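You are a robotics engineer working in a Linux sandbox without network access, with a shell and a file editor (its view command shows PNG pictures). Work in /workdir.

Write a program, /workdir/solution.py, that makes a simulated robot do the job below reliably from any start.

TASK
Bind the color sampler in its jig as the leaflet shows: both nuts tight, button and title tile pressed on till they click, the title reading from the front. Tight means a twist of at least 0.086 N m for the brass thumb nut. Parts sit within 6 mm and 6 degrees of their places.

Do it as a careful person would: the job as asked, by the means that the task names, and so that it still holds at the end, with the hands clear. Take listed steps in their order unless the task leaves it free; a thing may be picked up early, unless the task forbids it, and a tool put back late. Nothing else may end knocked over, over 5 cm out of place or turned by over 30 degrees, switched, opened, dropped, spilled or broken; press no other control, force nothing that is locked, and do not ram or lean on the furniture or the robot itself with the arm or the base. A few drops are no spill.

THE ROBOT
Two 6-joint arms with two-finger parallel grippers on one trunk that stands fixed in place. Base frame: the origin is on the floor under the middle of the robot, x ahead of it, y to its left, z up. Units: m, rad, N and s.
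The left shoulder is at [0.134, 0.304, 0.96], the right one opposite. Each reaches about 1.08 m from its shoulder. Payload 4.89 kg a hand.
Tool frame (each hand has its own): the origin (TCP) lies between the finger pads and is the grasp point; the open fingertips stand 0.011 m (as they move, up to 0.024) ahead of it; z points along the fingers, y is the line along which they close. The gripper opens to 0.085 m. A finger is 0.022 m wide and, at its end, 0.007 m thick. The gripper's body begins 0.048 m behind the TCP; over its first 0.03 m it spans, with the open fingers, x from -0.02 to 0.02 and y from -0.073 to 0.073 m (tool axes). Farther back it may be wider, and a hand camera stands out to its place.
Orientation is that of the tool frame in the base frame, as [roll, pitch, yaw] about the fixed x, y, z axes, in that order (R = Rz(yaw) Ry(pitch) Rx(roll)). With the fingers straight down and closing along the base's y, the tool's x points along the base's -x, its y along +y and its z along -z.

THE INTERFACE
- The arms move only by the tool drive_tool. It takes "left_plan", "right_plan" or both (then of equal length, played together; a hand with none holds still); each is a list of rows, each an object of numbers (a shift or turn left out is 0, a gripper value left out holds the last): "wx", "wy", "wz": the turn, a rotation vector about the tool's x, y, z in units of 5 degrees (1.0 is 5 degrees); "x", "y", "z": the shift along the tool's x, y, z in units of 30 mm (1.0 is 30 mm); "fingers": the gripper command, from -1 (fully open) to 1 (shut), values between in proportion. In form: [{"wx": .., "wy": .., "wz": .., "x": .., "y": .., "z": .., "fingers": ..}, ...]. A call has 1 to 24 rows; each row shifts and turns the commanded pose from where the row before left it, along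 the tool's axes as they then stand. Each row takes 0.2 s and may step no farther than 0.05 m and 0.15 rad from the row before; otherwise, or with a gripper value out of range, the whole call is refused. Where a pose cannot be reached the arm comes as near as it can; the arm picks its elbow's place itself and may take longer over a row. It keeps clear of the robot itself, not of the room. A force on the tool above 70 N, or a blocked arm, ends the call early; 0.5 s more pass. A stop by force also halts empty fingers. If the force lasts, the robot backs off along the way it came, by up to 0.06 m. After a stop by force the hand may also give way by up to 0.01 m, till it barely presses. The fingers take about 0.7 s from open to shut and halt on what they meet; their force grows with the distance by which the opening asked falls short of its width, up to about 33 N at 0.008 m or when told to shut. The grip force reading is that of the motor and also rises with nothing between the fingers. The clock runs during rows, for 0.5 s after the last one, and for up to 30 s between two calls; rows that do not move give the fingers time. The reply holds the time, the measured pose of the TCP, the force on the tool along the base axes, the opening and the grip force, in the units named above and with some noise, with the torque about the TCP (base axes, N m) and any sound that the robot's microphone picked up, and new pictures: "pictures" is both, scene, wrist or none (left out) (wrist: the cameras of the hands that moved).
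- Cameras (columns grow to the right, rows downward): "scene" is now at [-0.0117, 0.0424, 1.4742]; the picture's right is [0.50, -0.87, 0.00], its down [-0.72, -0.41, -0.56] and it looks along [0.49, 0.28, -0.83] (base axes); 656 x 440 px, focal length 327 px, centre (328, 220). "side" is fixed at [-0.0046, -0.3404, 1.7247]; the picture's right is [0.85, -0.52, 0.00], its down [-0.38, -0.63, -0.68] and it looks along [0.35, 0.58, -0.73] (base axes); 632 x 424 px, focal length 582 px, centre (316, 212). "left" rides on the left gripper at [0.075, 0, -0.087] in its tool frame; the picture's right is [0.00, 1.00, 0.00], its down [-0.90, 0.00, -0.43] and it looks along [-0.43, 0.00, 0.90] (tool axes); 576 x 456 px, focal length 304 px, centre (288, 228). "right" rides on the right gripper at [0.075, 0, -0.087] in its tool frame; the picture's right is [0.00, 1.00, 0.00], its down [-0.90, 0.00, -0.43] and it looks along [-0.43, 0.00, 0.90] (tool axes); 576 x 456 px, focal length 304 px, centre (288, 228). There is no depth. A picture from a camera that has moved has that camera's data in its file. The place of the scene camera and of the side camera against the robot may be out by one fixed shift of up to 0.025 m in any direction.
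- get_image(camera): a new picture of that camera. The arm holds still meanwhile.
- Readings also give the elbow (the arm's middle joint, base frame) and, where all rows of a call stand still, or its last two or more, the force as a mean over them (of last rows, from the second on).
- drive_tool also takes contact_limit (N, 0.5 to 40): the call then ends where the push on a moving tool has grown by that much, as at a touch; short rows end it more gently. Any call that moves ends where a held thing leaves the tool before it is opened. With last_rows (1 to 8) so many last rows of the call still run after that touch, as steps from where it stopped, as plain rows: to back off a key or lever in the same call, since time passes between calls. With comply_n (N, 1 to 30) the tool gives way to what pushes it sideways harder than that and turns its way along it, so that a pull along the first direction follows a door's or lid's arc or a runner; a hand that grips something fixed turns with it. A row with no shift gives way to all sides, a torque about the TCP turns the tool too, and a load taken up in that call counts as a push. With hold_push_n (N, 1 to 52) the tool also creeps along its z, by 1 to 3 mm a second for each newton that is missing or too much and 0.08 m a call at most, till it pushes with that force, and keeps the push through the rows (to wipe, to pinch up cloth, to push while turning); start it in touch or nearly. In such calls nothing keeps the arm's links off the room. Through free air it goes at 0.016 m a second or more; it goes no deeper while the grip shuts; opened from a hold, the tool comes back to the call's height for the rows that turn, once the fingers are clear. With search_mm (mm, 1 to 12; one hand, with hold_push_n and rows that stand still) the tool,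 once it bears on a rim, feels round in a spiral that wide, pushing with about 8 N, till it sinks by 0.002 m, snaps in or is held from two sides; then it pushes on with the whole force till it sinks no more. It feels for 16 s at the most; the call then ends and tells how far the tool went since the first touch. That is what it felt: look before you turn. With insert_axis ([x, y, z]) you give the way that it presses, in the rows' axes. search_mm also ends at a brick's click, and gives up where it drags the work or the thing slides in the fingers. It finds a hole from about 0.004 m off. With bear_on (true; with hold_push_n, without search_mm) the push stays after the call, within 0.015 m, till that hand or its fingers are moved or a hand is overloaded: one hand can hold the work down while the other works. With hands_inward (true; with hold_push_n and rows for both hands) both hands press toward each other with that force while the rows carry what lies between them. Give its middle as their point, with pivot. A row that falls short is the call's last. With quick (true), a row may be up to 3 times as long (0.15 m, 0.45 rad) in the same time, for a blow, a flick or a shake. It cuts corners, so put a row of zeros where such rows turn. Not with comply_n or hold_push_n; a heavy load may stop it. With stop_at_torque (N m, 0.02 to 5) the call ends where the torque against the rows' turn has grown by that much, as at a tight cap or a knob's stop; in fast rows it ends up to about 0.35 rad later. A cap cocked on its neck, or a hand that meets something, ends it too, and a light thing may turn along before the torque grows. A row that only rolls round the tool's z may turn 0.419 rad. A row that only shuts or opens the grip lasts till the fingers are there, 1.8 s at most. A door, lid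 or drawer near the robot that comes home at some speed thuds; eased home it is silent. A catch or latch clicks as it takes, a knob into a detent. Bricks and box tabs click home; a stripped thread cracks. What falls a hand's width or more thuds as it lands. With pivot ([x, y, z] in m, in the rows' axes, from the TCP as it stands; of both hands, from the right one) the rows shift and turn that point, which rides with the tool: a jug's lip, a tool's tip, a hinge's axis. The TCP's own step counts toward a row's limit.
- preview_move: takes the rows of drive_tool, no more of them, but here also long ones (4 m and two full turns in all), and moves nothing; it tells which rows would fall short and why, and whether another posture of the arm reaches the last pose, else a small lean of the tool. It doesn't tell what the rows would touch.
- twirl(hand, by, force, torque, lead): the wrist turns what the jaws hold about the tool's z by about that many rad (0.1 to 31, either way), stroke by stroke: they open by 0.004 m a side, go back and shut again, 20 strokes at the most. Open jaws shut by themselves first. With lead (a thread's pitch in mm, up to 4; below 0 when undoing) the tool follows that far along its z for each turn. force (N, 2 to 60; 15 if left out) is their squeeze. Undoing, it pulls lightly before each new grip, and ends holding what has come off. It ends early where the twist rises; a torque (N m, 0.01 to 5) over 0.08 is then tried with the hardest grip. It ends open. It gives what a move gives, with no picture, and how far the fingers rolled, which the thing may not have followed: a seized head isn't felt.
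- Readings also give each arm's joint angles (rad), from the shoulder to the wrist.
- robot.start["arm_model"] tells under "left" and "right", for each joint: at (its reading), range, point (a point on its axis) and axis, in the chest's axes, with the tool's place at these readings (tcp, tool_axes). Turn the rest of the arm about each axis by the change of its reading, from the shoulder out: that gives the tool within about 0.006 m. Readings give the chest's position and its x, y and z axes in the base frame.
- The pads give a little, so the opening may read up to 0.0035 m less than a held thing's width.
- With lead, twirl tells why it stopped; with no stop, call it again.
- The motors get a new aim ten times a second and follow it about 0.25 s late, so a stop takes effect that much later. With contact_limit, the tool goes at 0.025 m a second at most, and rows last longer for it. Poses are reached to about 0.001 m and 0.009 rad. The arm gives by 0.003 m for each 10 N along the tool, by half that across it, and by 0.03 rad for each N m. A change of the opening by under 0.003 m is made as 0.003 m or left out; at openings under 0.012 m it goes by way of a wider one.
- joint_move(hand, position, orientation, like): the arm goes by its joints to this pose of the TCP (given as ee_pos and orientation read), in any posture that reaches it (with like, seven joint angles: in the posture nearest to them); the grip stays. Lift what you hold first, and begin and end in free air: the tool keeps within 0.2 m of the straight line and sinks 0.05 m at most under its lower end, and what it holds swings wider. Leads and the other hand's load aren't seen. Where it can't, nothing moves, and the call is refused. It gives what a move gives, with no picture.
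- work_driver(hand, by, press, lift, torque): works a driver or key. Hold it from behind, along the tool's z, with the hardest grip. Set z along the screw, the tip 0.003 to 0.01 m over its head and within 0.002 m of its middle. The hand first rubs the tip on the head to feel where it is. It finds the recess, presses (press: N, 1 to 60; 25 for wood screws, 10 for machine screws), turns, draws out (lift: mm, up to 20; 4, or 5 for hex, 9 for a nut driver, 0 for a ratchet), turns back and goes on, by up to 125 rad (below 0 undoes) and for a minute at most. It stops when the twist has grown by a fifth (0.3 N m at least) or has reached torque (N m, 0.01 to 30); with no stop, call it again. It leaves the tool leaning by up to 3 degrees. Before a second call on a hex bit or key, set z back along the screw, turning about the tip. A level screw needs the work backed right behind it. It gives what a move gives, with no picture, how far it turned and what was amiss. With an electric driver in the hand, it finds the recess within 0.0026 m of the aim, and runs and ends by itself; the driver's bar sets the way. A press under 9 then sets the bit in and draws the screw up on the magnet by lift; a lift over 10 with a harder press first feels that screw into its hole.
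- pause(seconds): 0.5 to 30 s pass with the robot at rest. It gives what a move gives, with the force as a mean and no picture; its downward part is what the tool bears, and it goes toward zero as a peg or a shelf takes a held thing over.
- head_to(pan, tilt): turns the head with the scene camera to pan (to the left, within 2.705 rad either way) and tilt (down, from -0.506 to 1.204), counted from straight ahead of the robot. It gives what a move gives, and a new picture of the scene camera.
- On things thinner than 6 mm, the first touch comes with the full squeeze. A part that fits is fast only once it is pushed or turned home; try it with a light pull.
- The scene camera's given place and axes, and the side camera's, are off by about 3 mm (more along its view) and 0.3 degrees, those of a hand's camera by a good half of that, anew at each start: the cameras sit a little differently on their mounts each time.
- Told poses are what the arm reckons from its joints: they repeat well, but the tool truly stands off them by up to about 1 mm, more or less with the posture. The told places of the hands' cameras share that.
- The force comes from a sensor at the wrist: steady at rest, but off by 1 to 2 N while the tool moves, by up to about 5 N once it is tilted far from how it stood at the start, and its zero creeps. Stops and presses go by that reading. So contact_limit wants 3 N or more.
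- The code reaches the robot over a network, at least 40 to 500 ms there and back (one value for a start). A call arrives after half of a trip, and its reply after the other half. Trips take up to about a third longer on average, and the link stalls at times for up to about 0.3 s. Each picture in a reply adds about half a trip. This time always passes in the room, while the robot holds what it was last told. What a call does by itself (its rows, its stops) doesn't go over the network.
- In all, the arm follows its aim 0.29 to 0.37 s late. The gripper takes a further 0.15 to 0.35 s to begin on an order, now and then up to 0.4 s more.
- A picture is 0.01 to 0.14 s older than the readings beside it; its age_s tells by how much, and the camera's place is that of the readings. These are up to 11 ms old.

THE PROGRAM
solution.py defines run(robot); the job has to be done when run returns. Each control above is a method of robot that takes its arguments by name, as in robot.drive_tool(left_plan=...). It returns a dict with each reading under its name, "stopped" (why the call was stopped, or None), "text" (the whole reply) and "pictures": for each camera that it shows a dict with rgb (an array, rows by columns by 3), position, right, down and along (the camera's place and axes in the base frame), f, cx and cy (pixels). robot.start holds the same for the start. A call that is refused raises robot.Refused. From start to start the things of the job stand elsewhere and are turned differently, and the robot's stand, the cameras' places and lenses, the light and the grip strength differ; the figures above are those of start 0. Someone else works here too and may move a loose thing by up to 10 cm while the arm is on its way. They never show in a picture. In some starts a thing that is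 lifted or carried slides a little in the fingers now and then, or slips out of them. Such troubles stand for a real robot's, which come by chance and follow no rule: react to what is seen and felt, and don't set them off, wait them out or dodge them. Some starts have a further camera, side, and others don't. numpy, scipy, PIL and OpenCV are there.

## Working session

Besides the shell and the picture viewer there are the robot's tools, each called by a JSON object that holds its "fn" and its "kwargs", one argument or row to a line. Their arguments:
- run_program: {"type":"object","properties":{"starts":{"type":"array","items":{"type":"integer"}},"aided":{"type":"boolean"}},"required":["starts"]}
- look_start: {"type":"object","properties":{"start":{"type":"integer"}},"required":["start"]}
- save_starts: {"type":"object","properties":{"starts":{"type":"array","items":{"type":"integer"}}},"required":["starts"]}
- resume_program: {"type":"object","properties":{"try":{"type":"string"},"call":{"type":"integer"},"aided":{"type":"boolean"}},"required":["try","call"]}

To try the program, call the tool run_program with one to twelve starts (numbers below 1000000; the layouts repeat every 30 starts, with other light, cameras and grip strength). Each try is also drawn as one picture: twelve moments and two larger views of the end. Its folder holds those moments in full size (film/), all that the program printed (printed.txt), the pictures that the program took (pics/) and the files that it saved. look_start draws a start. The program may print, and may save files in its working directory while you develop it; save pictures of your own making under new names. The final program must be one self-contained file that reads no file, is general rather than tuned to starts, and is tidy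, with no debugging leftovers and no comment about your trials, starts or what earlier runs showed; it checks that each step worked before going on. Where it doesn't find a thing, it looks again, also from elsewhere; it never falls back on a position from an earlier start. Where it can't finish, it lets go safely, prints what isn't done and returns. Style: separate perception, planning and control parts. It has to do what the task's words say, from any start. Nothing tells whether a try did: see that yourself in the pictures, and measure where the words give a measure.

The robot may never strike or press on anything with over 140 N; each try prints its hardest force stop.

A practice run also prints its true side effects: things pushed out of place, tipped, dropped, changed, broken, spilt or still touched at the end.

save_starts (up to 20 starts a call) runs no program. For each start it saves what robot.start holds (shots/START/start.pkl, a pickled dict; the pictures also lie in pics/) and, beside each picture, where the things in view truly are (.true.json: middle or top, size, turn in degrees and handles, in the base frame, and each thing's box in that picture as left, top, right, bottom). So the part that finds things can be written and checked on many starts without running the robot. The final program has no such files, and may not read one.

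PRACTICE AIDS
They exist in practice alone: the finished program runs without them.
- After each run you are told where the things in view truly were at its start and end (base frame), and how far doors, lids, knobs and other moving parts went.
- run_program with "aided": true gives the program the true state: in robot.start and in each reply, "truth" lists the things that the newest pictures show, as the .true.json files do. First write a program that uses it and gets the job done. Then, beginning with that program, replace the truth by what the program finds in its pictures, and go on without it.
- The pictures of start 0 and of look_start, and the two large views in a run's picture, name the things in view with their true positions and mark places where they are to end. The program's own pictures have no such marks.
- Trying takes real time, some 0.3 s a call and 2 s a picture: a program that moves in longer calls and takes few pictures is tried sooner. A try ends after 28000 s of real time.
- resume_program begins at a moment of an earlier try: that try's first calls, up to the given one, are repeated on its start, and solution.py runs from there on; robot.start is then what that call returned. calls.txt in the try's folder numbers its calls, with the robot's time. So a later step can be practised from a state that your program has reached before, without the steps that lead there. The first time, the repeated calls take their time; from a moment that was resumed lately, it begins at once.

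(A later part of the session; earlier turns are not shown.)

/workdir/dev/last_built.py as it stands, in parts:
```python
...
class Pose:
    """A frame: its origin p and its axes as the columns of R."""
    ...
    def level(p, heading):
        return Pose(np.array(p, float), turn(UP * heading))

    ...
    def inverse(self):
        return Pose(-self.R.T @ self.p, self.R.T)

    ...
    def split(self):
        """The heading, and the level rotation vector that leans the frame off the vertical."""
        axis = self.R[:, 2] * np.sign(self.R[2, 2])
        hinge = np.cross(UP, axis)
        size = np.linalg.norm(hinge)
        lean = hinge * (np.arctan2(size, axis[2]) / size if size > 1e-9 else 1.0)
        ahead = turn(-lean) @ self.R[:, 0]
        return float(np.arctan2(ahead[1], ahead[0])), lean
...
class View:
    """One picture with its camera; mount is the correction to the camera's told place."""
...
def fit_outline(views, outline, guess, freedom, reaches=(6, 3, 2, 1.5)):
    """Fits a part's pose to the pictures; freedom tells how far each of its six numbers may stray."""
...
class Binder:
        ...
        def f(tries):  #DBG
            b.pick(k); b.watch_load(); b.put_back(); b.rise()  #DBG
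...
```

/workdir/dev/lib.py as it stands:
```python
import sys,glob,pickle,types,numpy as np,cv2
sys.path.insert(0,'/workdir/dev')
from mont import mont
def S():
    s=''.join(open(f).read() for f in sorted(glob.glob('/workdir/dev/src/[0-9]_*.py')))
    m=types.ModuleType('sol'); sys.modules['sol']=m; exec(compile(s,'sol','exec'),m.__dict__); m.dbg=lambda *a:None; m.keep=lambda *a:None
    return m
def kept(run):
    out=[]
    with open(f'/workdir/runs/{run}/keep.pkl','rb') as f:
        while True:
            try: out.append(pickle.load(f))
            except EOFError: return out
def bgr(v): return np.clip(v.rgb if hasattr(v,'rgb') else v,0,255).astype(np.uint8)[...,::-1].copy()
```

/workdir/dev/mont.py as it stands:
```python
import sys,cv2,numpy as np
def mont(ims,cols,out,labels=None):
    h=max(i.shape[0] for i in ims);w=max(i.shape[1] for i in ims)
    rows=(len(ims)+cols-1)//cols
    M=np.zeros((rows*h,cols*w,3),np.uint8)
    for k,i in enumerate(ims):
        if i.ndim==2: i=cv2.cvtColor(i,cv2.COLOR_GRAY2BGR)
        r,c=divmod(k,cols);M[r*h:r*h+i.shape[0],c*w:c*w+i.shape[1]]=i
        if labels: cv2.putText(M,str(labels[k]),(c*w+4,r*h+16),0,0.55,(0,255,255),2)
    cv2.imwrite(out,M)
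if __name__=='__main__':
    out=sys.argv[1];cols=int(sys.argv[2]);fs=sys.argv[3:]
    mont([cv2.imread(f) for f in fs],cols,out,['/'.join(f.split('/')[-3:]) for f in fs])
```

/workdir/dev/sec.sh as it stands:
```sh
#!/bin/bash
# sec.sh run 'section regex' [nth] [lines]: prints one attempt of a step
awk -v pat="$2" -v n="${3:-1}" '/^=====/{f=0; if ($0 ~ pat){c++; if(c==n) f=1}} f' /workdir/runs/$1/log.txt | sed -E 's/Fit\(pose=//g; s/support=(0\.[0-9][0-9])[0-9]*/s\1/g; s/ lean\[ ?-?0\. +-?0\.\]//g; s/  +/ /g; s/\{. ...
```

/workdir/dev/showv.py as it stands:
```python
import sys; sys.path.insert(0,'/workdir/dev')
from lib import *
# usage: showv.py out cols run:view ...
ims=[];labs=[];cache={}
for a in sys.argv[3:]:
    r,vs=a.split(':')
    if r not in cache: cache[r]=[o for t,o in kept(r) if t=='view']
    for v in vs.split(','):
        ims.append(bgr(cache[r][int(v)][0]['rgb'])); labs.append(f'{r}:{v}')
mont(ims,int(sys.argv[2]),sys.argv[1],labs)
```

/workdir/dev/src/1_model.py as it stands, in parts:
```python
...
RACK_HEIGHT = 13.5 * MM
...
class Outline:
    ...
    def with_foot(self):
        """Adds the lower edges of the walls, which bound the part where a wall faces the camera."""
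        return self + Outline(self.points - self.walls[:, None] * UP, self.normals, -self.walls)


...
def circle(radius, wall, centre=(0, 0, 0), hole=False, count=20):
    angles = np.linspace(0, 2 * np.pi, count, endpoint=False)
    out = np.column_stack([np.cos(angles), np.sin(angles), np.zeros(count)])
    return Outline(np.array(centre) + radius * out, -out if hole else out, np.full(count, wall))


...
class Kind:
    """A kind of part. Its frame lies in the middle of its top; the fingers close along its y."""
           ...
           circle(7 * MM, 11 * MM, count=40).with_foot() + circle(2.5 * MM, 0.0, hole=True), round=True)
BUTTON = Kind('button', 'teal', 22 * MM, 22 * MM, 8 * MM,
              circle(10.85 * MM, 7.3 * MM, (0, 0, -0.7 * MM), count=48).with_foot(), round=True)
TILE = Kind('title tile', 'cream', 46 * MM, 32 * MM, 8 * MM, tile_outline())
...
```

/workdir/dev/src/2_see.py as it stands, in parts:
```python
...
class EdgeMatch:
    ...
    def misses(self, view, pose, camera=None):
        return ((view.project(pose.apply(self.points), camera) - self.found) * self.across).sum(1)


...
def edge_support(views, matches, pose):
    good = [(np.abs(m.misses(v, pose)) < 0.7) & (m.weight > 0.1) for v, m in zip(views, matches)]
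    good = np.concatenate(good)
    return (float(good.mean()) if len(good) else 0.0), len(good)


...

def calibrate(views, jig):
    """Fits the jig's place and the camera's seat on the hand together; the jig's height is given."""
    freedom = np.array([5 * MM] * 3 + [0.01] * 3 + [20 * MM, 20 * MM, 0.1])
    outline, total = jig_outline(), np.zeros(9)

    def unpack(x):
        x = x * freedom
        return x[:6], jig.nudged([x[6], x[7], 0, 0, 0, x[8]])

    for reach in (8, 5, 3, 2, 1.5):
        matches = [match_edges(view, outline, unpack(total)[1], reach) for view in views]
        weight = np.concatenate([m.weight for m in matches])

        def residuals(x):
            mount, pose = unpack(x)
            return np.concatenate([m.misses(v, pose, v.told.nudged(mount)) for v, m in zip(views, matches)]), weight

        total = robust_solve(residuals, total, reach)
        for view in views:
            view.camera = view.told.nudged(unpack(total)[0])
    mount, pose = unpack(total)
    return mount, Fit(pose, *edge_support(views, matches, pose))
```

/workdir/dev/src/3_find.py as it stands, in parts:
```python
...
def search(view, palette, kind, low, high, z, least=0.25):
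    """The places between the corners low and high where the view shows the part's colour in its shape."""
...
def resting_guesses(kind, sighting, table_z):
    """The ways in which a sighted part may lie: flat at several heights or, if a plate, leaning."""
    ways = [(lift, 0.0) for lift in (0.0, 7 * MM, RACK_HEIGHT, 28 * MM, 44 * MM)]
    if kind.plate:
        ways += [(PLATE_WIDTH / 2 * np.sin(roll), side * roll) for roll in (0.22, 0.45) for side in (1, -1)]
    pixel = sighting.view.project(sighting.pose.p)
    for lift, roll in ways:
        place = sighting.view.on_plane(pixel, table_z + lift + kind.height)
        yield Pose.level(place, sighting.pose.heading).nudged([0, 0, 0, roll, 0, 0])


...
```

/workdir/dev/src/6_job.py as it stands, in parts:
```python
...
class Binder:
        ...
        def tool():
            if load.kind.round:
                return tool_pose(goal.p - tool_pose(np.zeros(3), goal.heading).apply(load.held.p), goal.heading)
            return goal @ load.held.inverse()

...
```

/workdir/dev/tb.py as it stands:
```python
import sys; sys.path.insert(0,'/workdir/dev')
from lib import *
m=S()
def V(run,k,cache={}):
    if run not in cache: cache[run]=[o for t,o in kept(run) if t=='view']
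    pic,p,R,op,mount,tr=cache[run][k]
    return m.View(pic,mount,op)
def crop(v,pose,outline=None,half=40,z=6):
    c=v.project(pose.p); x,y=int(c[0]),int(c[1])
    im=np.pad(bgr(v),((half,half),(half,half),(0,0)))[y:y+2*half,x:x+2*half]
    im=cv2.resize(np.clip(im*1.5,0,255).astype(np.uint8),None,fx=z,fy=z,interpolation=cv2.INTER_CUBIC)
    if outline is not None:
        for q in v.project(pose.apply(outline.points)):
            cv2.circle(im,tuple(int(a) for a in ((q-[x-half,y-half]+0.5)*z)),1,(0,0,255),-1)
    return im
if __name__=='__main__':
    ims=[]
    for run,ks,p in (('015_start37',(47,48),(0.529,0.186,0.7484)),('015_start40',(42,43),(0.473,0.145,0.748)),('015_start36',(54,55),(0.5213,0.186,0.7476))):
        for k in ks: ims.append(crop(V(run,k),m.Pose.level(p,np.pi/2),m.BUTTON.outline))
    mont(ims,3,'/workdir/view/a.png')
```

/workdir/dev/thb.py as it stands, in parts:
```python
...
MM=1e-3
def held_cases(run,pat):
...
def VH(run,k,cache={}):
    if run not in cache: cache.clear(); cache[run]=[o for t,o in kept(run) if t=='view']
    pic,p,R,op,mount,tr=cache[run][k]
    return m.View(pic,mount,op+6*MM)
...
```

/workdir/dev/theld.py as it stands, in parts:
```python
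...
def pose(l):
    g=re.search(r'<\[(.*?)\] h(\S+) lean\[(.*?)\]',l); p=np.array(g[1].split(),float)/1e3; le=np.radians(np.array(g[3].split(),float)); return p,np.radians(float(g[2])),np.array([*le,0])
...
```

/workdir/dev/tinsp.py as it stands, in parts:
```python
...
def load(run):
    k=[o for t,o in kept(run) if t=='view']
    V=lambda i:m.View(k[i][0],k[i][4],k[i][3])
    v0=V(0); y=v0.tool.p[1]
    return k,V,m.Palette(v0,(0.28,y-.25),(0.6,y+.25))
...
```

View /workdir/view/a.png

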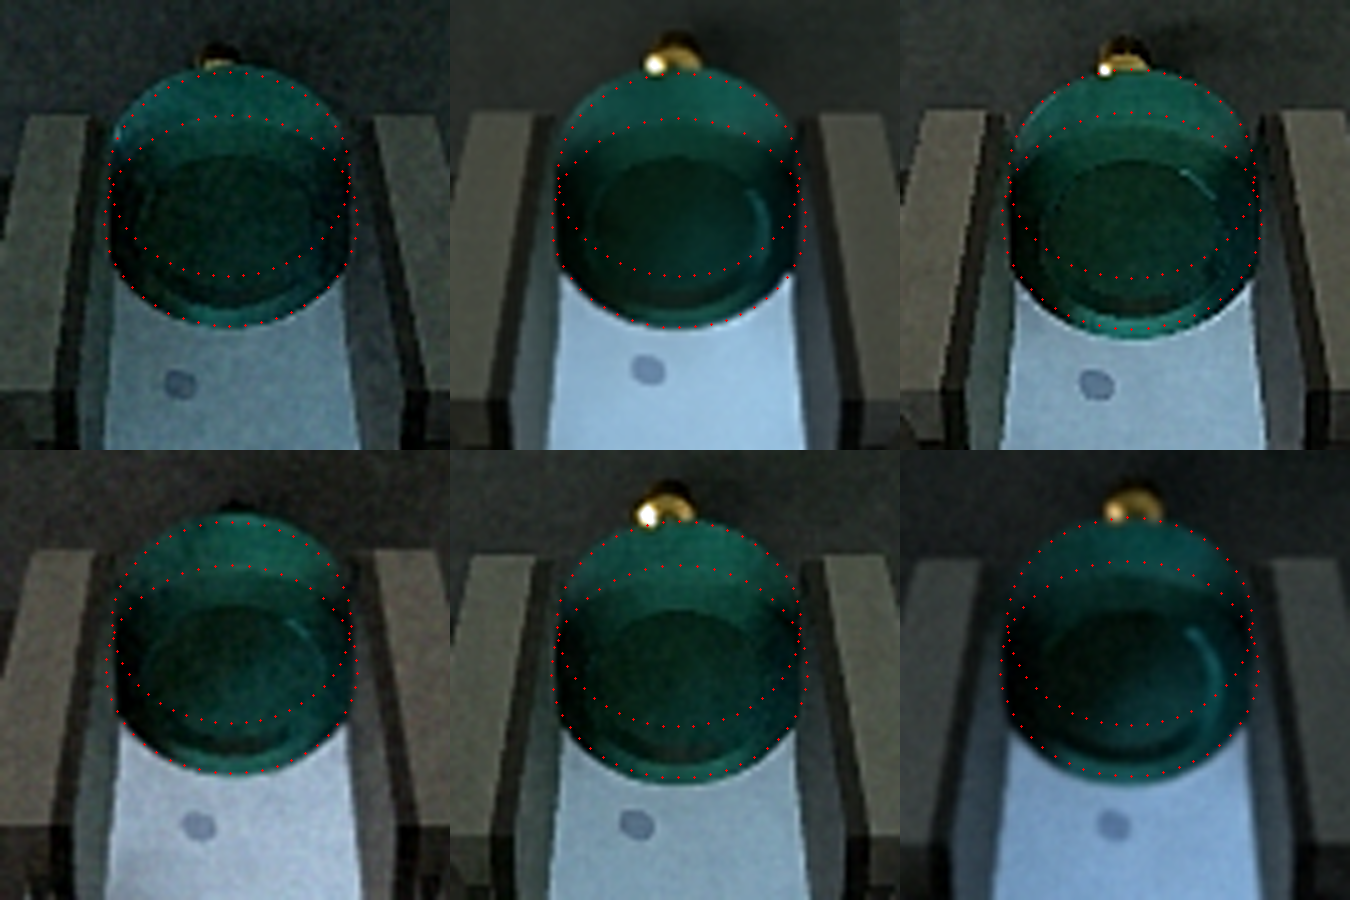

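```bash
cd /workdir && cat dev/tinsp.py; cat > dev/tbm.py <<'E'
import sys,re,itertools; sys.path.insert(0,'/workdir/dev')
from thb import *
C=[];T=[]
for s in (60,61,65,66,67,70,74,76,77,78,79,83):
    run=f'018_start{s}'
    v,H=held_cases(run,'button')[0]; w=VH(run,v); C.append((w,w.tool@H))
    L=open(f'/workdir/runs/{run}/log.txt').read().splitlines(); vv=-1
    for l in L:
        if l.startswith('  view'): vv=int(l.split()[1])
        if l.startswith('INSPECT button') and l.endswith('True'):
            p=np.array(re.search(r'<\[([^\]]*)\]',l).group(1).split(),float)*MM
            K=VH.__defaults__[0][run]
            T.append(([m.View(K[k][0],K[k][4],K[k][3]) for k in (vv-1,vv)],m.Pose.level(p,0))); break
import pickle
def ev(o):
    a=[m.fit_outline([w],o,g,[3*MM,3*MM,.3*MM,.005,.01,0],(4,3,2,1.5)) for w,g in C]
    b=[m.fit_outline(ws,o,g,[3*MM,3*MM,0,0,0,0],(3,2,1.5)) for ws,g in T]
    dx=[(w.tool.inverse()@f.pose).p[0]-(w.tool.inverse()@g).p[0] for f,(w,g) in zip(a,C)]
    return np.round([np.mean([f.support for f in a]),min(f.support for f in a),np.mean([f.support for f in b]),min(f.support for f in b),np.mean(dx)*1e3,np.std(dx)*1e3],2)
for r in (10.85,11,11.15):
  for top in (-0.7,0,0.7):
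    print(r,top,ev(m.circle(r*MM,(8+top)*MM,(0,0,top*MM),count=48).with_foot()))
E
python3 dev/tbm.py; python3 - <<'E'
import json,glob
for g in sorted(glob.glob('/workdir/shots/0/**/*.true.json',recursive=True))[:3]:
    for t in json.load(open(g)):
        if any(k in t['name'] for k in('button','tile','nut')): print(t)
E
```

```text
import sys,re,time; sys.path.insert(0,'/workdir/dev')
from tsearch import *
K={k.name:k for k in kinds}
def cases(run):
    L=open(f'/workdir/runs/{run}/log.txt').read().splitlines(); v=-1; out=[]; jig=None
    for l in L:
        if l.startswith('  view'): v=int(l.split()[1])
        if l.startswith('JIG'): jig=np.array(re.findall(r'<\[([^\]]*)\]',l)[1].split(),float)*1e-3
        if l.startswith('INSPECT'):
            n=re.match(r'INSPECT (.*?) [\d.]+ Fit',l).group(1); p=np.array(re.search(r'<\[([^\]]*)\]',l).group(1).split(),float)*1e-3
            out.append((n,p,v,float(re.search(r'support=([\d.]+)',l).group(1))))
    return jig,out
def load(run):
    k=[o for t,o in kept(run) if t=='view']
    V=lambda i:m.View(k[i][0],k[i][4],k[i][3])
    v0=V(0); y=v0.tool.p[1]
    return k,V,m.Palette(v0,(0.28,y-.25),(0.6,y+.25))
if __name__=='__main__':
  names=sys.argv[1].split(',')
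  for run in sys.argv[2:]:
    k,V,pal=load(run); jig,cs=cases(run); cnt={}
    for n,p,v,sup in cs:
        if names!=['all'] and not any(a in n for a in names): continue
        cnt[n]=cnt.get(n,0)+1
        if cnt[n]>5: continue
        kind=K[n]; views=[V(v-1),V(v)]; t0=time.time()
        z=jig[2]-0.012+kind.height+(0.0135 if kind.plate else 0)
        s=m.search(views[0],pal,kind,p-.035,p+.035,z,0.15)
        if not s: print(run,n,'none'); continue
        f=m.measure(views,kind,s[0],jig[2]-0.012); ok=m.recognised(views,pal,kind,f)
        tr=[t for t in (k[v][5] or []) if t['name']==NAME[n]]
        t=min(tr,key=lambda t:np.linalg.norm(f.pose.p[:2]-t['centre'][:2])) if tr else None
        print(run[-7:],v,n,f.pose,f'sup {f.support:.2f} (was {sup:.2f})',ok,((f.pose.p-t['centre'])[:2]*1e3).round(0) if t else None,t and t['tilt'],f'{time.time()-t0:.1f}s')
10.85 -0.7 [0.49 0.32 0.78 0.68 0.07 0.46]
10.85 0 [0.76 0.68 0.78 0.63 0.29 0.34]
10.85 0.7 [0.8  0.72 0.77 0.61 0.51 0.28]
11 -0.7 [0.59 0.52 0.78 0.59 0.06 0.37]
11 0 [0.78 0.7  0.76 0.5  0.27 0.29]
11 0.7 [0.72 0.6  0.71 0.48 0.48 0.28]
11.15 -0.7 [0.75 0.68 0.74 0.55 0.02 0.32]
11.15 0 [0.73 0.64 0.69 0.53 0.19 0.28]
11.15 0.7 [0.54 0.42 0.6  0.41 0.6  0.3 ]Traceback (most recent call last):
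  File "<stdin>", line 4, in <module>
  File "<stdin>", line 4, in <genexpr>
TypeError: string indices must be integers, not 'str'
```

```bash
cd /workdir && python3 - <<'E'
import json,glob,sys
sys.path.insert(0,'dev')
from lib import *
for run in ('018_start83','018_start79'):
    k=[o for t,o in kept(run) if t=='view']
    last={}
    for i,o in enumerate(k):
        for t in (o[5] or []):
            if any(a in t['name'] for a in('button','tile')):
                key=(t['name'],tuple(t['centre']),t['tilt'])
                if last.get(t['name'])!=key: print(run,i,{a:b for a,b in t.items() if a!='box'}); last[t['name']]=key
    print([t['name'] for t in k[0][5]])
E
python3 dev/showv.py view/a.png 3 018_start83:108,109,110,113,114,115;  W=200 bash dev/sec.sh 018_start83 'button' 2 | grep -v '^ t\|drive' | head -30
```

```text
018_start83 0 {'name': 'title tile', 'centre': [0.468, 0.157, 0.744], 'size': [0.046, 0.032, 0.008], 'yaw': -81.0, 'tilt': 0, 'foot_top_z': [0.74, 0.748]}
018_start83 0 {'name': 'teal button', 'centre': [0.524, 0.174, 0.745], 'size': [0.022, 0.022, 0.01], 'yaw': -171.0, 'tilt': 0, 'foot_top_z': [0.74, 0.749]}
018_start83 108 {'name': 'teal button', 'centre': [0.491, 0.257, 0.814], 'size': [0.022, 0.022, 0.01], 'yaw': -171.0, 'tilt': 0, 'foot_top_z': [0.809, 0.818]}
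018_start83 109 {'name': 'teal button', 'centre': [0.489, 0.257, 0.793], 'size': [0.022, 0.022, 0.01], 'yaw': 166.0, 'tilt': 0, 'foot_top_z': [0.788, 0.798]}
018_start83 120 {'name': 'teal button', 'centre': [0.49, 0.257, 0.793], 'size': [0.022, 0.022, 0.01], 'yaw': 166.0, 'tilt': 0, 'foot_top_z': [0.788, 0.798]}
['blue painted leaf', 'cream spacer strip', 'green painted leaf', 'cream spacer strip', 'yellow painted leaf', 'cream spacer strip', 'orange painted leaf', 'cream spacer strip', 'red painted leaf', 'cream spacer strip', 'black front cover', 'brass thumb nut', 'brass thumb nut', 'title tile', 'teal button', 'black sample album']
018_start79 0 {'name': 'title tile', 'centre': [0.443, 0.28, 0.744], 'size': [0.046, 0.032, 0.008], 'yaw': -98.0, 'tilt': 0, 'foot_top_z': [0.74, 0.748]}
018_start79 0 {'name': 'teal button', 'centre': [0.552, 0.289, 0.745], 'size': [0.022, 0.022, 0.01], 'yaw': -136.0, 'tilt': 0, 'foot_top_z': [0.74, 0.749]}
018_start79 110 {'name': 'teal button', 'centre': [0.491, 0.357, 0.813], 'size': [0.022, 0.022, 0.01], 'yaw': -136.0, 'tilt': 0, 'foot_top_z': [0.808, 0.818]}
018_start79 111 {'name': 'teal button', 'centre': [0.491, 0.355, 0.798], 'size': [0.022, 0.022, 0.01], 'yaw': -136.0, 'tilt': 0, 'foot_top_z': [0.793, 0.803]}
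018_start79 112 {'name': 'teal button', 'centre': [0.491, 0.357, 0.792], 'size': [0.022, 0.022, 0.01], 'yaw': -136.0, 'tilt': 0, 'foot_top_z': [0.787, 0.797]}
018_start79 119 {'name': 'title tile', 'centre': [0.491, 0.414, 0.814], 'size': [0.046, 0.032, 0.008], 'yaw': -90.0, 'tilt': 0, 'foot_top_z': [0.81, 0.818]}
018_start79 120 {'name': 'title tile', 'centre': [0.491, 0.414, 0.799], 'size': [0.046, 0.032, 0.008], 'yaw': -90.0, 'tilt': 0, 'foot_top_z': [0.795, 0.803]}
018_start79 121 {'name': 'title tile', 'centre': [0.491, 0.415, 0.791], 'size': [0.046, 0.032, 0.008], 'yaw': -90.0, 'tilt': 0, 'foot_top_z': [0.787, 0.795]}
018_start79 121 {'name': 'teal button', 'centre': [0.492, 0.357, 0.792], 'size': [0.022, 0.022, 0.01], 'yaw': -136.0, 'tilt': 0, 'foot_top_z': [0.787, 0.797]}
['blue painted leaf', 'cream spacer strip', 'green painted leaf', 'cream spacer strip', 'yellow painted leaf', 'cream spacer strip', 'orange painted leaf', 'cream spacer strip', 'red painted leaf', 'cream spacer strip', 'black front cover', 'brass thumb nut', 'brass thumb nut', 'title tile', 'teal button', 'black sample album']
===== press on the button 1
 view 109
 view 110
SEEN front cover <[490.3 313.87 785.73] h90.27 lean[-0.33 0.73]>, s0.78, count=452) True off [-0.0153 -0.0917 -0.0338]
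 view 111
 view 112
 view 113
 view 114
sightings button [(<[513.52 292.52 747.8 ] h90.00>, 0.49), (<[513.52 265.64 747.8 ] h90.00>, 0.43), (<[517.19 231.41 747.8 ] h90.00>, 0.47)]
 view 115
 view 116
 view 117
INSPECT button 0.45 <[488.58 254.31 792.02] h90.00>, s0.57, count=103) True
 view 118
 view 119
INSPECT button 0.94 <[489.65 250.95 752.98] h90.00>, s0.61, count=118) True
grips [(np.float64(69.97), <[489.65 250.95 773.2 ] h90.29>, 0.034), (np.float64(70.6), <[489.65 250.95 773.2 ] h-89.71>, 0.034), (np.float64(70.77), <[489.63 254.95 773.2 ] h90.29>, 0.034)]
SETBACK press on the button the arm fell short (row 2 (left hand): the force on the tool passed its limit at 89 N (the readings are from after the stop)
```

View /workdir/view/a.png

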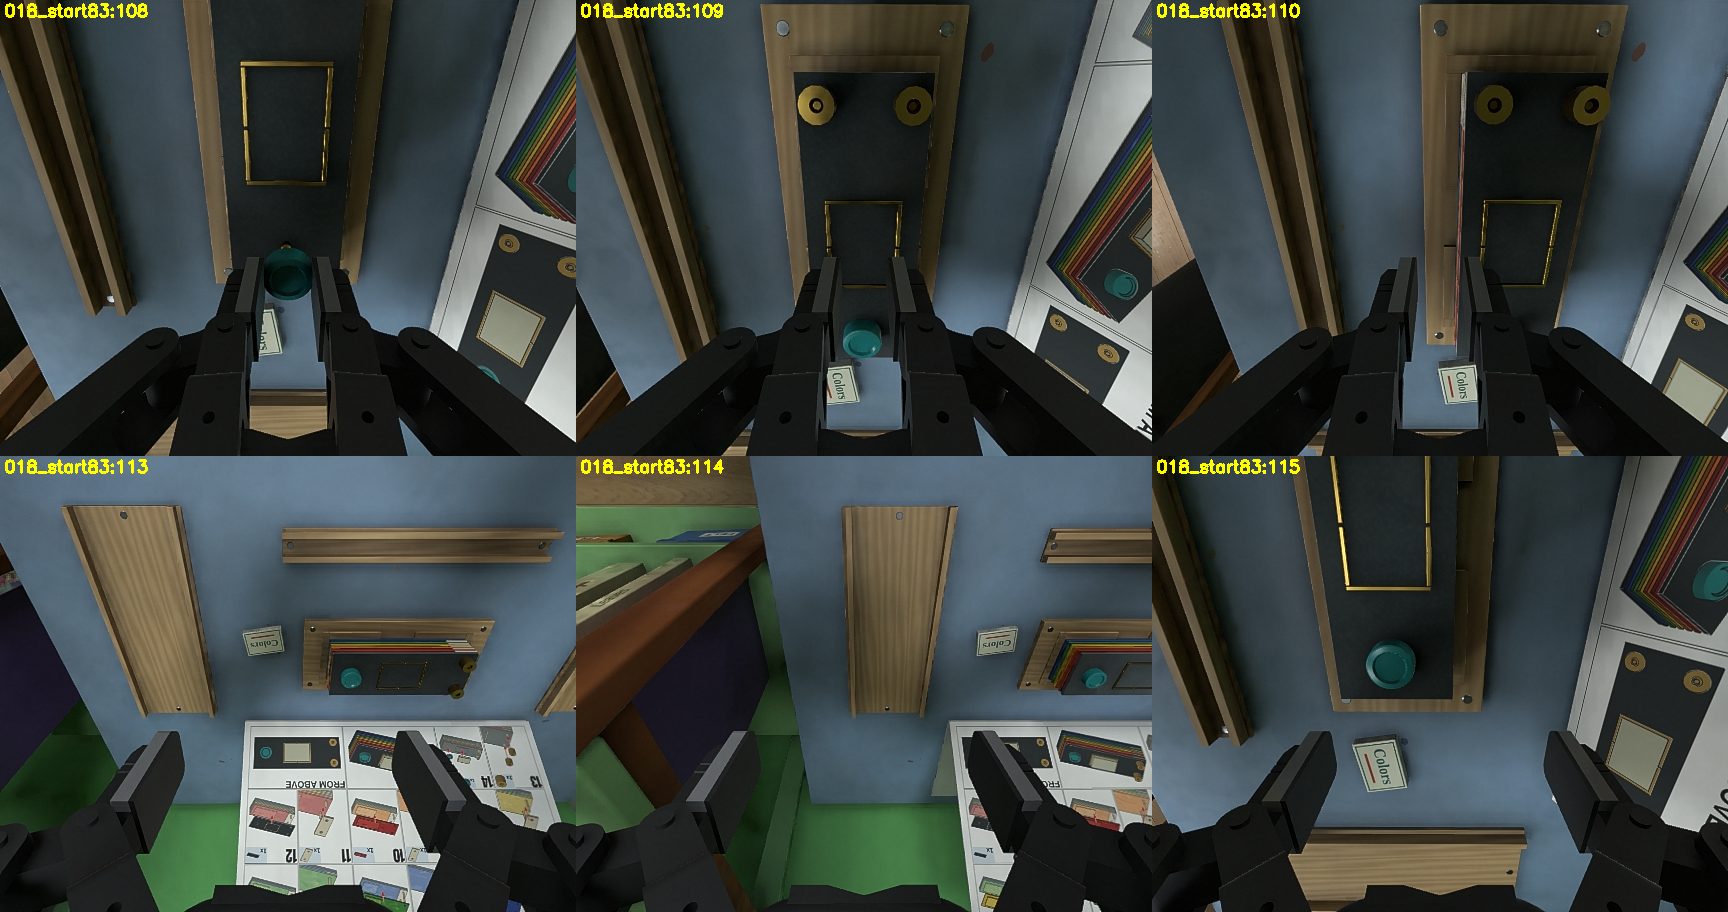

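```bash
cd /workdir && python3 - <<'E'
import re
def sub(f,a,b,n=1):
    s=open(f).read(); assert s.count(a)>=1,(f,a); open(f,'w').write(s.replace(a,b) if n==0 else s.replace(a,b,n))
sub('dev/src/1_model.py',"""BUTTON = Kind('button', 'teal', 22 * MM, 22 * MM, 8 * MM,
              circle(10.85 * MM, 7.3 * MM, (0, 0, -0.7 * MM), count=48).with_foot(), round=True)""",
"""BUTTON = Kind('button', 'teal', 22 * MM, 22 * MM, 8 * MM, circle(10.85 * MM, 8 * MM, count=48).with_foot(), round=True)""")
sub('dev/src/2_see.py',"""    good = [(np.abs(m.misses(v, pose)) < 0.7) & (m.weight > 0.1) for v, m in zip(views, matches)]
    good = np.concatenate(good)
    return (float(good.mean()) if len(good) else 0.0), len(good)
""","""    \"\"\"The share of edge points that agree, with the worst view counted twice, and their number.\"\"\"
    good = [(np.abs(m.misses(v, pose)) < 0.7) & (m.weight > 0.1) for v, m in zip(views, matches)]
    shares = [points.mean() for points in good if len(points) >= 15] or [0.0]
    return float(np.mean(shares + [min(shares)])), sum(map(len, good))
""")
sub('dev/src/3_find.py',"""    ways = [(lift, 0.0) for lift in (0.0, 7 * MM, RACK_HEIGHT, 28 * MM, 44 * MM)]
    if kind.plate:
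""","""    ways = [(lift * MM, 0.0) for lift in (0, 7, 13.5, 21, 29, 37, 46, 56)]
    if kind.plate:
""")
E
sed -i 's/print(run\[-7:\],v,n,f.pose/print(run[-7:],v,n,"LOW" if f.support<.7 else "",f.pose/' dev/tinsp.py
(python3 dev/tinsp.py all 018_start83 018_start74 018_start77 > /tmp/a.txt &  python3 dev/tinsp.py button,nut,tile,cover 018_start6? 018_start70 018_start76 018_start78 018_start79 015_start37 015_start40 > /tmp/b.txt; wait); cat /tmp/a.txt /tmp/b.txt | sed -E 's/ lean\[ ?-?0\. +-?0\.\]//; s/  +/ /g' | awk '{print}' | grep -v 'leaf.*sup 0.[89]\|spacer.*sup 0.[89]' | cut -c1-150
```

```text
start83 32 spacer <[358.32 306.27 756.49] h87.38 lean[ 0.97 -0.62]> sup 1.00 (was 1.00) True [ 0. -1.] 0 0.4s
start83 61 spacer <[361.59 191.61 756.12] h90.65 lean[ 1.2 -0.03]> sup 1.00 (was 1.00) True [ 1. -1.] 0 0.4s
start83 83 front cover <[545.51 29.29 757.33] h90.29 lean[0.13 0.03]> sup 0.74 (was 0.76) True [ 1. -1.] 0 1.7s
start83 90 nut <[433.49 380.87 750.8 ] h90.00> sup 0.80 (was 0.81) True [ 0. -1.] 0 0.7s
start83 97 nut <[386.76 482.6 750.8 ] h90.00> sup 0.95 (was 0.96) True [ 1. -0.] 0 0.6s
start83 106 button LOW <[524.4 172.54 747.8 ] h90.00> sup 0.69 (was 0.79) True [ 0. -1.] 0 0.6s
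start83 117 button <[489.5 256.03 796.74] h90.00> sup 0.78 (was 0.57) True [ 1. -1.] 0 0.5s
start83 119 button LOW <[490.48 251.15 785.12] h90.00> sup 0.43 (was 0.62) False [ 1. -6.] 0 0.5s
start83 127 button LOW <[489.91 251.05 784.87] h90.00> sup 0.42 (was 0.42) False [-0. -6.] 0 0.6s
start83 129 button LOW <[490.2 253.32 792.26] h90.00> sup 0.46 (was 0.46) False [ 0. -4.] 0 0.6s
start74 17 spacer <[355.43 257.08 757.58] h91.67 lean[ 3.61 -0.63]> sup 0.75 (was 0.81) True [-1. 0.] 0 0.8s
start74 41 spacer LOW <[361.55 377.71 756.68] h89.74 lean[ 2.45 -0.93]> sup 0.64 (was 0.75) False [-0. 1.] 0 0.8s
start74 56 spacer LOW <[355.72 313.63 756.43] h93.66 lean[ 0.07 -1.28]> sup 0.65 (was 0.76) True [-0. 1.] 0 0.9s
start74 79 spacer <[356.73 257.35 756.62] h90.94 lean[ 2.68 -0.59]> sup 0.71 (was 0.81) True [-0. 0.] 0 0.8s
start74 101 spacer LOW <[355.24 314.41 756.17] h92.72 lean[ 1.7 -0.75]> sup 0.66 (was 0.75) True [-1. 0.] 0 0.8s
start74 206 front cover <[544.13 29.46 756.42] h89.22 lean[ 0.07 -0.3 ]> sup 0.73 (was 0.73) True [-1. -1.] 0 1.8s
start74 218 front cover LOW <[488.91 314.89 787.18] h88.89 lean[ 1.54 -0.23]> sup 0.66 (was 0.47) True [-1. -0.] 1 1.8s
start74 220 front cover LOW <[489.58 315.06 787. ] h88.84 lean[1.43 0.13]> sup 0.59 (was 0.44) False [-0. 0.] 1 1.8s
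start74 222 front cover <[489.09 315.45 786.91] h88.88 lean[ 1.28 -0.7 ]> sup 0.70 (was 0.72) True [-1. 0.] 1 1.7s
start74 229 nut LOW <[559.81 333.42 750.63] h90.00> sup 0.58 (was 0.67) True [-0. 0.] 0 0.7s
start74 236 nut LOW <[454.1 457.66 750.63] h90.00> sup 0.53 (was 0.66) False [0. 1.] 0 0.7s
start74 245 nut LOW <[454.02 457.01 750.63] h90.00> sup 0.61 (was 0.72) True [0. 0.] 0 0.7s
start74 261 button LOW <[575.08 175.5 747.63] h90.00> sup 0.50 (was 0.68) False [ 0. -0.] 0 0.6s
start74 270 title tile LOW <[430.88 157.61 751.8 ] h76.21> sup 0.62 (was 0.68) True [-0. 2.] 0 1.7s
start77 24 green leaf LOW <[327.49 -10.39 737.8 ] h-90.13 lean[1.48 7.72]> sup 0.59 (was 0.97) False [ 4. -10.] 28 1.3s
start77 75 spacer <[361.77 313.73 755.95] h79.34 lean[ 0.71 -0.72]> sup 1.00 (was 1.00) True [ 1. -0.] 0 0.4s
start77 84 yellow leaf <[338.17 563.09 756.52] h101.02 lean[-0.02 0.35]> sup 1.00 (was 1.00) True [1. 0.] 0 0.6s
start77 109 spacer <[360.7 155.17 756.44] h90.19 lean[ 1.56 -0.42]> sup 1.00 (was 1.00) True [1. 0.] 0 0.4s
start77 132 front cover <[546.01 -20.05 757.01] h90.13 lean[-0.16 -0.83]> sup 0.79 (was 0.79) True [ 1. -0.] 0 1.7s
start77 139 nut <[411.65 445.2 751.04] h90.00> sup 0.89 (was 0.90) True [1. 0.] 0 0.6s
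start77 146 nut <[565.97 372.22 751.04] h90.00> sup 0.89 (was 0.91) True [1. 0.] 0 0.6s
start77 155 button <[547.5 101.58 748.04] h90.00> sup 0.79 (was 0.81) True [ 0. -0.] 0 0.6s
start77 164 title tile <[441.34 123.52 748.04] h89.58> sup 0.94 (was 0.94) True [0. 1.] 0 1.8sTraceback (most recent call last):
  File "/workdir/dev/tinsp.py", line 21, in <module>
    k,V,pal=load(run); jig,cs=cases(run); cnt={}
            ~~~~^^^^^
  File "/workdir/dev/tinsp.py", line 14, in load
    k=[o for t,o in kept(run) if t=='view']
                    ~~~~^^^^^
  File "/workdir/dev/lib.py", line 10, in kept
    with open(f'/workdir/runs/{run}/keep.pkl','rb') as f:
         ~~~~^^^^^^^^^^^^^^^^^^^^^^^^^^^^^^^^^^^^^^
FileNotFoundError: [Errno 2] No such file or directory: '/workdir/runs/018_start6?/keep.pkl'
```

```bash
cd /workdir && grep -h '^JIG' runs/018_*/log.txt | sed -E 's/Fit\(pose=//g; s/support=(0\.[0-9][0-9])[0-9]*/s\1/g; s/ lean\[ ?-?0\. +-?0\.\]//g; s/  +/ /g' | cut -c1-250; python3 dev/showv.py view/a.png 3 018_start74:1,2,3,4,40,41
```

```text
JIG <[490. 370. 748.] h90.00> 0.885072648525238 mount [-2.7313 -0.1828 -1.4907 -0.6802 0.4793 0.091 ] <[489.61 365.98 751.65] h90.04>, s0.96, count=1129) posts <[489.81 366.25 751.44] h90.06>, s0.93, count=74)
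JIG <[493. 316. 748.] h90.00> 0.8892599940299988 mount [ 0.2902 -2.2912 -1.0447 -0.362 -0.9625 3.37 ] <[489.52 315.77 751.71] h89.73>, s0.97, count=1130) posts <[489.63 315.93 751.67] h89.73>, s0.80, count=72)
JIG <[490. 316. 748.] h90.00> 0.8897016644477844 mount [-0.0286 1.2835 1.398 1.569 -0.9641 -0.1963] <[489.47 315.15 751.65] h89.98>, s0.98, count=1099) posts <[489.63 315.02 751.44] h89.99>, support=1.0, count=73)
JIG <[490. 316. 748.] h90.00> 0.8859443068504333 mount [-0.295 -0.2389 -2.3383 -0.8387 0.3806 -4.8393] <[488.82 315.68 751.22] h90.30>, s0.98, count=1128) posts <[489.06 315.75 751.14] h90.29>, s0.79, count=73)
JIG <[490. 316. 748.] h90.00> 0.8970270156860352 mount [-0.4607 -0.9726 -1.311 1.0417 -1.0887 -1.5918] <[489.38 314.45 751.81] h90.08>, s0.98, count=1129) posts <[489.41 314.54 751.63] h90.08>, s0.76, count=72)
JIG <[490. 316. 748.] h90.00> 0.9059484004974365 mount [-0.8147 -0.1081 0.1543 -1.6397 2.813 -3.4895] <[489.64 315.63 751.41] h90.22>, s0.96, count=1100) posts <[489.67 315.75 751.29] h90.23>, s0.95, count=74)
JIG <[490. 313. 748.] h90.00> 0.89351886510849 mount [ 1.7766 0.8747 1.0829 3.0344 -4.7347 13.8441] <[489.17 315.25 751.63] h89.20>, s0.98, count=1101) posts <[489.32 315.08 751.59] h89.21>, s0.62, count=74)
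JIG <[490. 313. 748.] h90.00> 0.8854039907455444 mount [ 0.6623 2.3087 -1.4255 2.088 -2.5232 4.8635] <[490.43 314.1 752.41] h89.69>, s0.95, count=1099) posts <[490.56 313.99 752.33] h89.71>, s0.69, count=72)
JIG <[493. 265. 748.] h90.00> 0.8718408942222595 mount [ 1.4874 -0.2063 -0.8396 3.7391 1.1625 -1.4904] <[490.95 265.2 752.04] h90.04>, s0.98, count=1105) posts <[490.93 265.1 751.93] h90.03>, s0.72, count=73)
JIG <[490. 316. 748.] h90.00> 0.8998536467552185 mount [-1.7869 -0.252 3.221 0.8349 1.3392 -7.0797] <[490.79 315.08 751.43] h90.27>, s0.96, count=1099) posts <[490.85 315.23 751.26] h90.26>, s0.76, count=73)
JIG <[490. 415. 748.] h90.00> 0.7361962795257568 mount [-0.199 1.3789 -1.0622 3.1164 -1.6975 2.1198] <[489.67 415.66 751.34] h89.96>, s0.96, count=1101) posts <[489.78 415.69 751.22] h89.98>, support=1.0, count=72)
JIG <[490. 313. 748.] h90.00> 0.8845722079277039 mount [-0.4604 0.0861 -1.7348 3.195 2.4539 -0.9751] <[490.3 314.08 751.8 ] h90.28>, s0.98, count=1103) posts <[490.35 314.15 751.63] h90.29>, s0.93, count=73)
```

View /workdir/view/a.png

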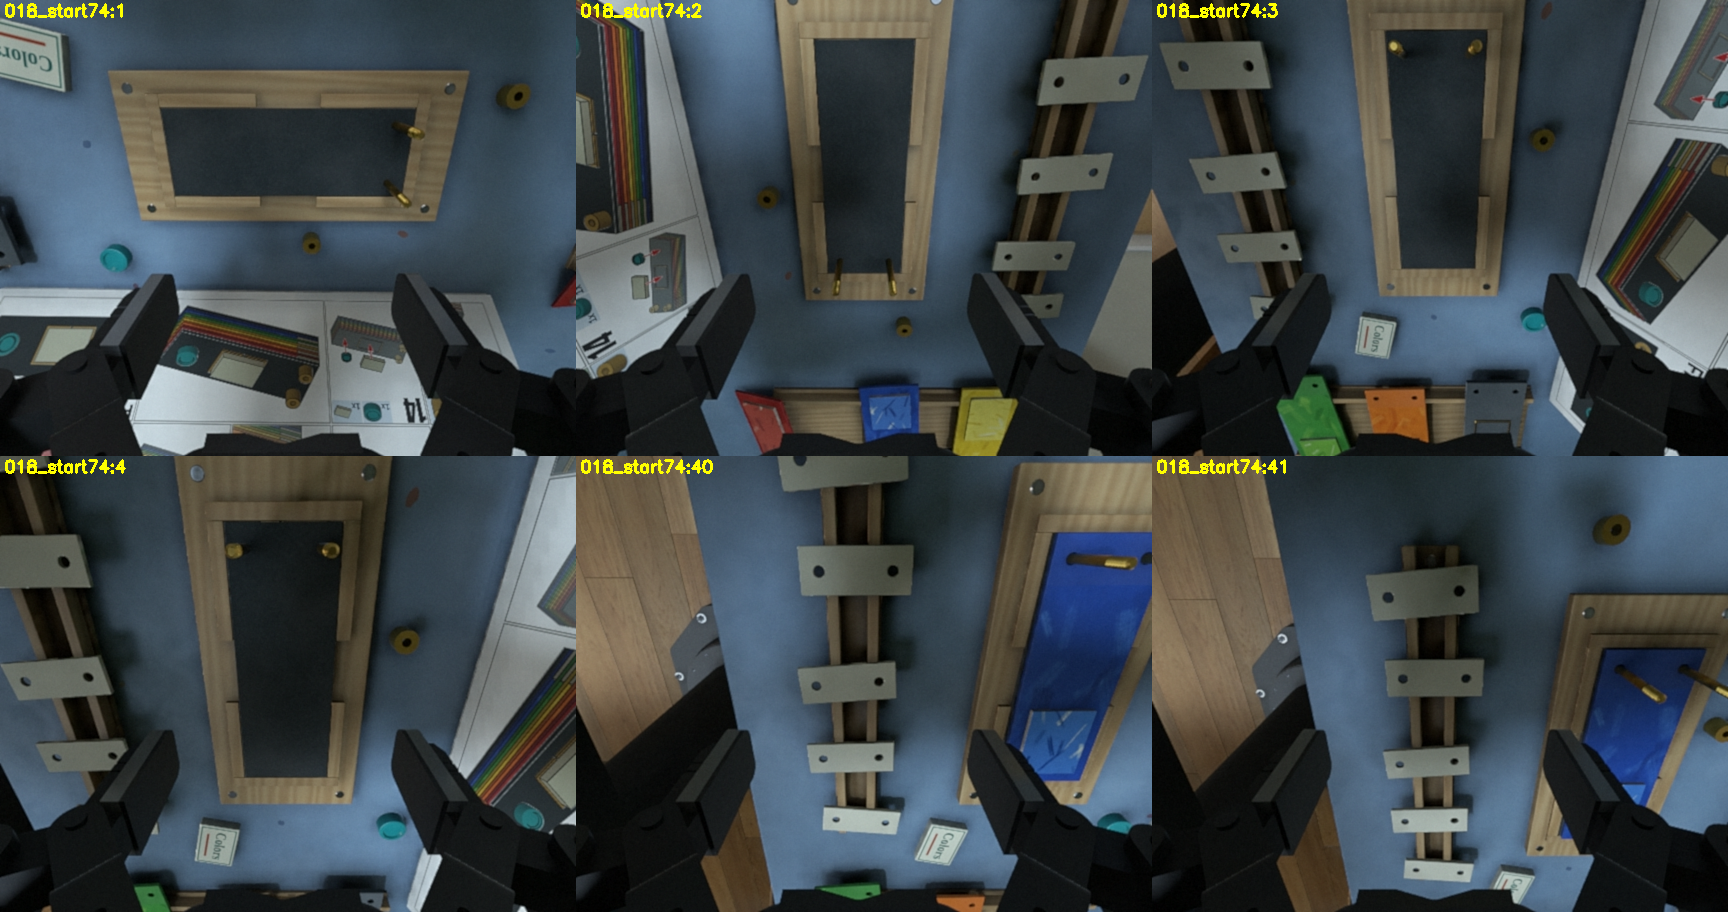

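```bash
cd /workdir && cat > dev/tcal.py <<'E'
import sys,re; sys.path.insert(0,'/workdir/dev')
from lib import *
m=S(); MM=1e-3
import inspect
src=''.join(open(f).read() for f in ['/workdir/dev/src/2_see.py'])
def variant(a,b):
    s=src[src.index('def calibrate'):].replace('[5 * MM] * 3 + [0.01] * 3',f'[{a} * MM] * 3 + [{b}] * 3')
    d=dict(m.__dict__); exec(s,d); return d['calibrate']
for s in (60,61,65,66,67,70,74,76,77,78,79,83):
    run=f'018_start{s}'; K=[o for t,o in kept(run) if t=='view']
    L=open(f'/workdir/runs/{run}/log.txt').read().splitlines(); v=-1; seen=[]
    for l in L:
        if l.startswith('  view'): v=int(l.split()[1])
        if l.startswith('JIG'): jp=np.array(re.findall(r'<\[([^\]]*)\]',l)[1].split(),float)*MM
        if l.startswith('SEEN'): seen.append(v)
    jig=m.Pose.level(jp,np.pi/2); out=[]
    for ids,(a,b) in (([1,2,3,4],(5,.01)),([1,2,3,4],(.5,.0005)),([1,2,3,4,seen[1]],(5,.01)),([1,2,3,4,seen[1],seen[0]],(5,.01)),([1,2,3,4,seen[1],seen[0]],(.5,.0005))):
        vs=[m.View(K[i][0],np.zeros(6),K[i][3]) for i in ids]
        mount,f=variant(a,b)(vs,jig); out.append(f'{np.degrees(f.pose.heading)-90:+.2f}')
    print(s,out,(mount*1e3).round(1),f.pose)
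E
python3 dev/tcal.py
```

```text
60 ['+0.04', '+0.03', '+0.17', '+0.16', '+0.04'] [-2.5 -0.1 -1.5 -0.  -0.3 -0.4] <[489.6  365.95 751.65] h90.04 lean[0. 0.]>
61 ['-0.27', '-0.07', '+0.05', '+0.03', '-0.05'] [ 0.2 -2.1 -1.   0.4  0.2 -0.3] <[489.53 315.73 751.71] h89.95 lean[0. 0.]>
65 ['-0.02', '-0.01', '+0.05', '+0.09', '+0.00'] [-0.2  0.9  1.4  0.2  0.  -0.3] <[489.47 315.15 751.65] h90.00 lean[0. 0.]>
66 ['+0.30', '+0.04', '+0.08', '+0.11', '+0.06'] [-0.4 -0.1 -2.2 -0.  -0.1 -0.4] <[488.8  315.7  751.22] h90.06 lean[0. 0.]>
67 ['+0.08', '+0.03', '-0.00', '+0.05', '+0.03'] [-0.7 -1.2 -1.2  0.5 -0.3 -0.3] <[489.36 314.43 751.81] h90.03 lean[0. 0.]>
70 ['+0.22', '-0.02', '+0.04', '+0.03', '-0.02'] [-0.3  0.2  0.2 -0.3 -0.1 -0.2] <[489.62 315.64 751.41] h89.98 lean[0. 0.]>
74 ['-0.80', '+0.01', '-0.12', '-0.11', '-0.01'] [1.1 0.3 1.1 0.5 0.4 0.7] <[489.25 315.12 751.63] h89.99 lean[0. 0.]>
76 ['-0.31', '-0.01', '-0.00', '+0.01', '-0.01'] [ 0.2  1.8 -1.2 -0.   0.2  0.1] <[490.46 314.08 752.41] h89.99 lean[0. 0.]>
77 ['+0.04', '-0.06', '+0.14', '+0.11', '-0.03'] [ 1.6 -0.9 -0.8  0.8  0.4 -0.4] <[490.9  265.25 752.04] h89.97 lean[0. 0.]>
78 ['+0.27', '-0.13', '-0.07', '-0.05', '-0.11'] [-1.6 -0.4  3.2  0.3 -0.6 -0.6] <[490.72 315.14 751.43] h89.89 lean[0. 0.]>
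79 ['-0.04', '+0.11', '-0.07', '-0.06', '+0.09'] [-0.5  0.8 -1.1  0.4 -0.2  0.5] <[489.69 415.69 751.34] h90.09 lean[0. 0.]>
83 ['+0.28', '+0.17', '+0.03', '+0.02', '+0.15'] [ 0.  -0.5 -1.7  0.6 -0.1  0.4] <[490.31 314.07 751.8 ] h90.15 lean[0. 0.]>
```

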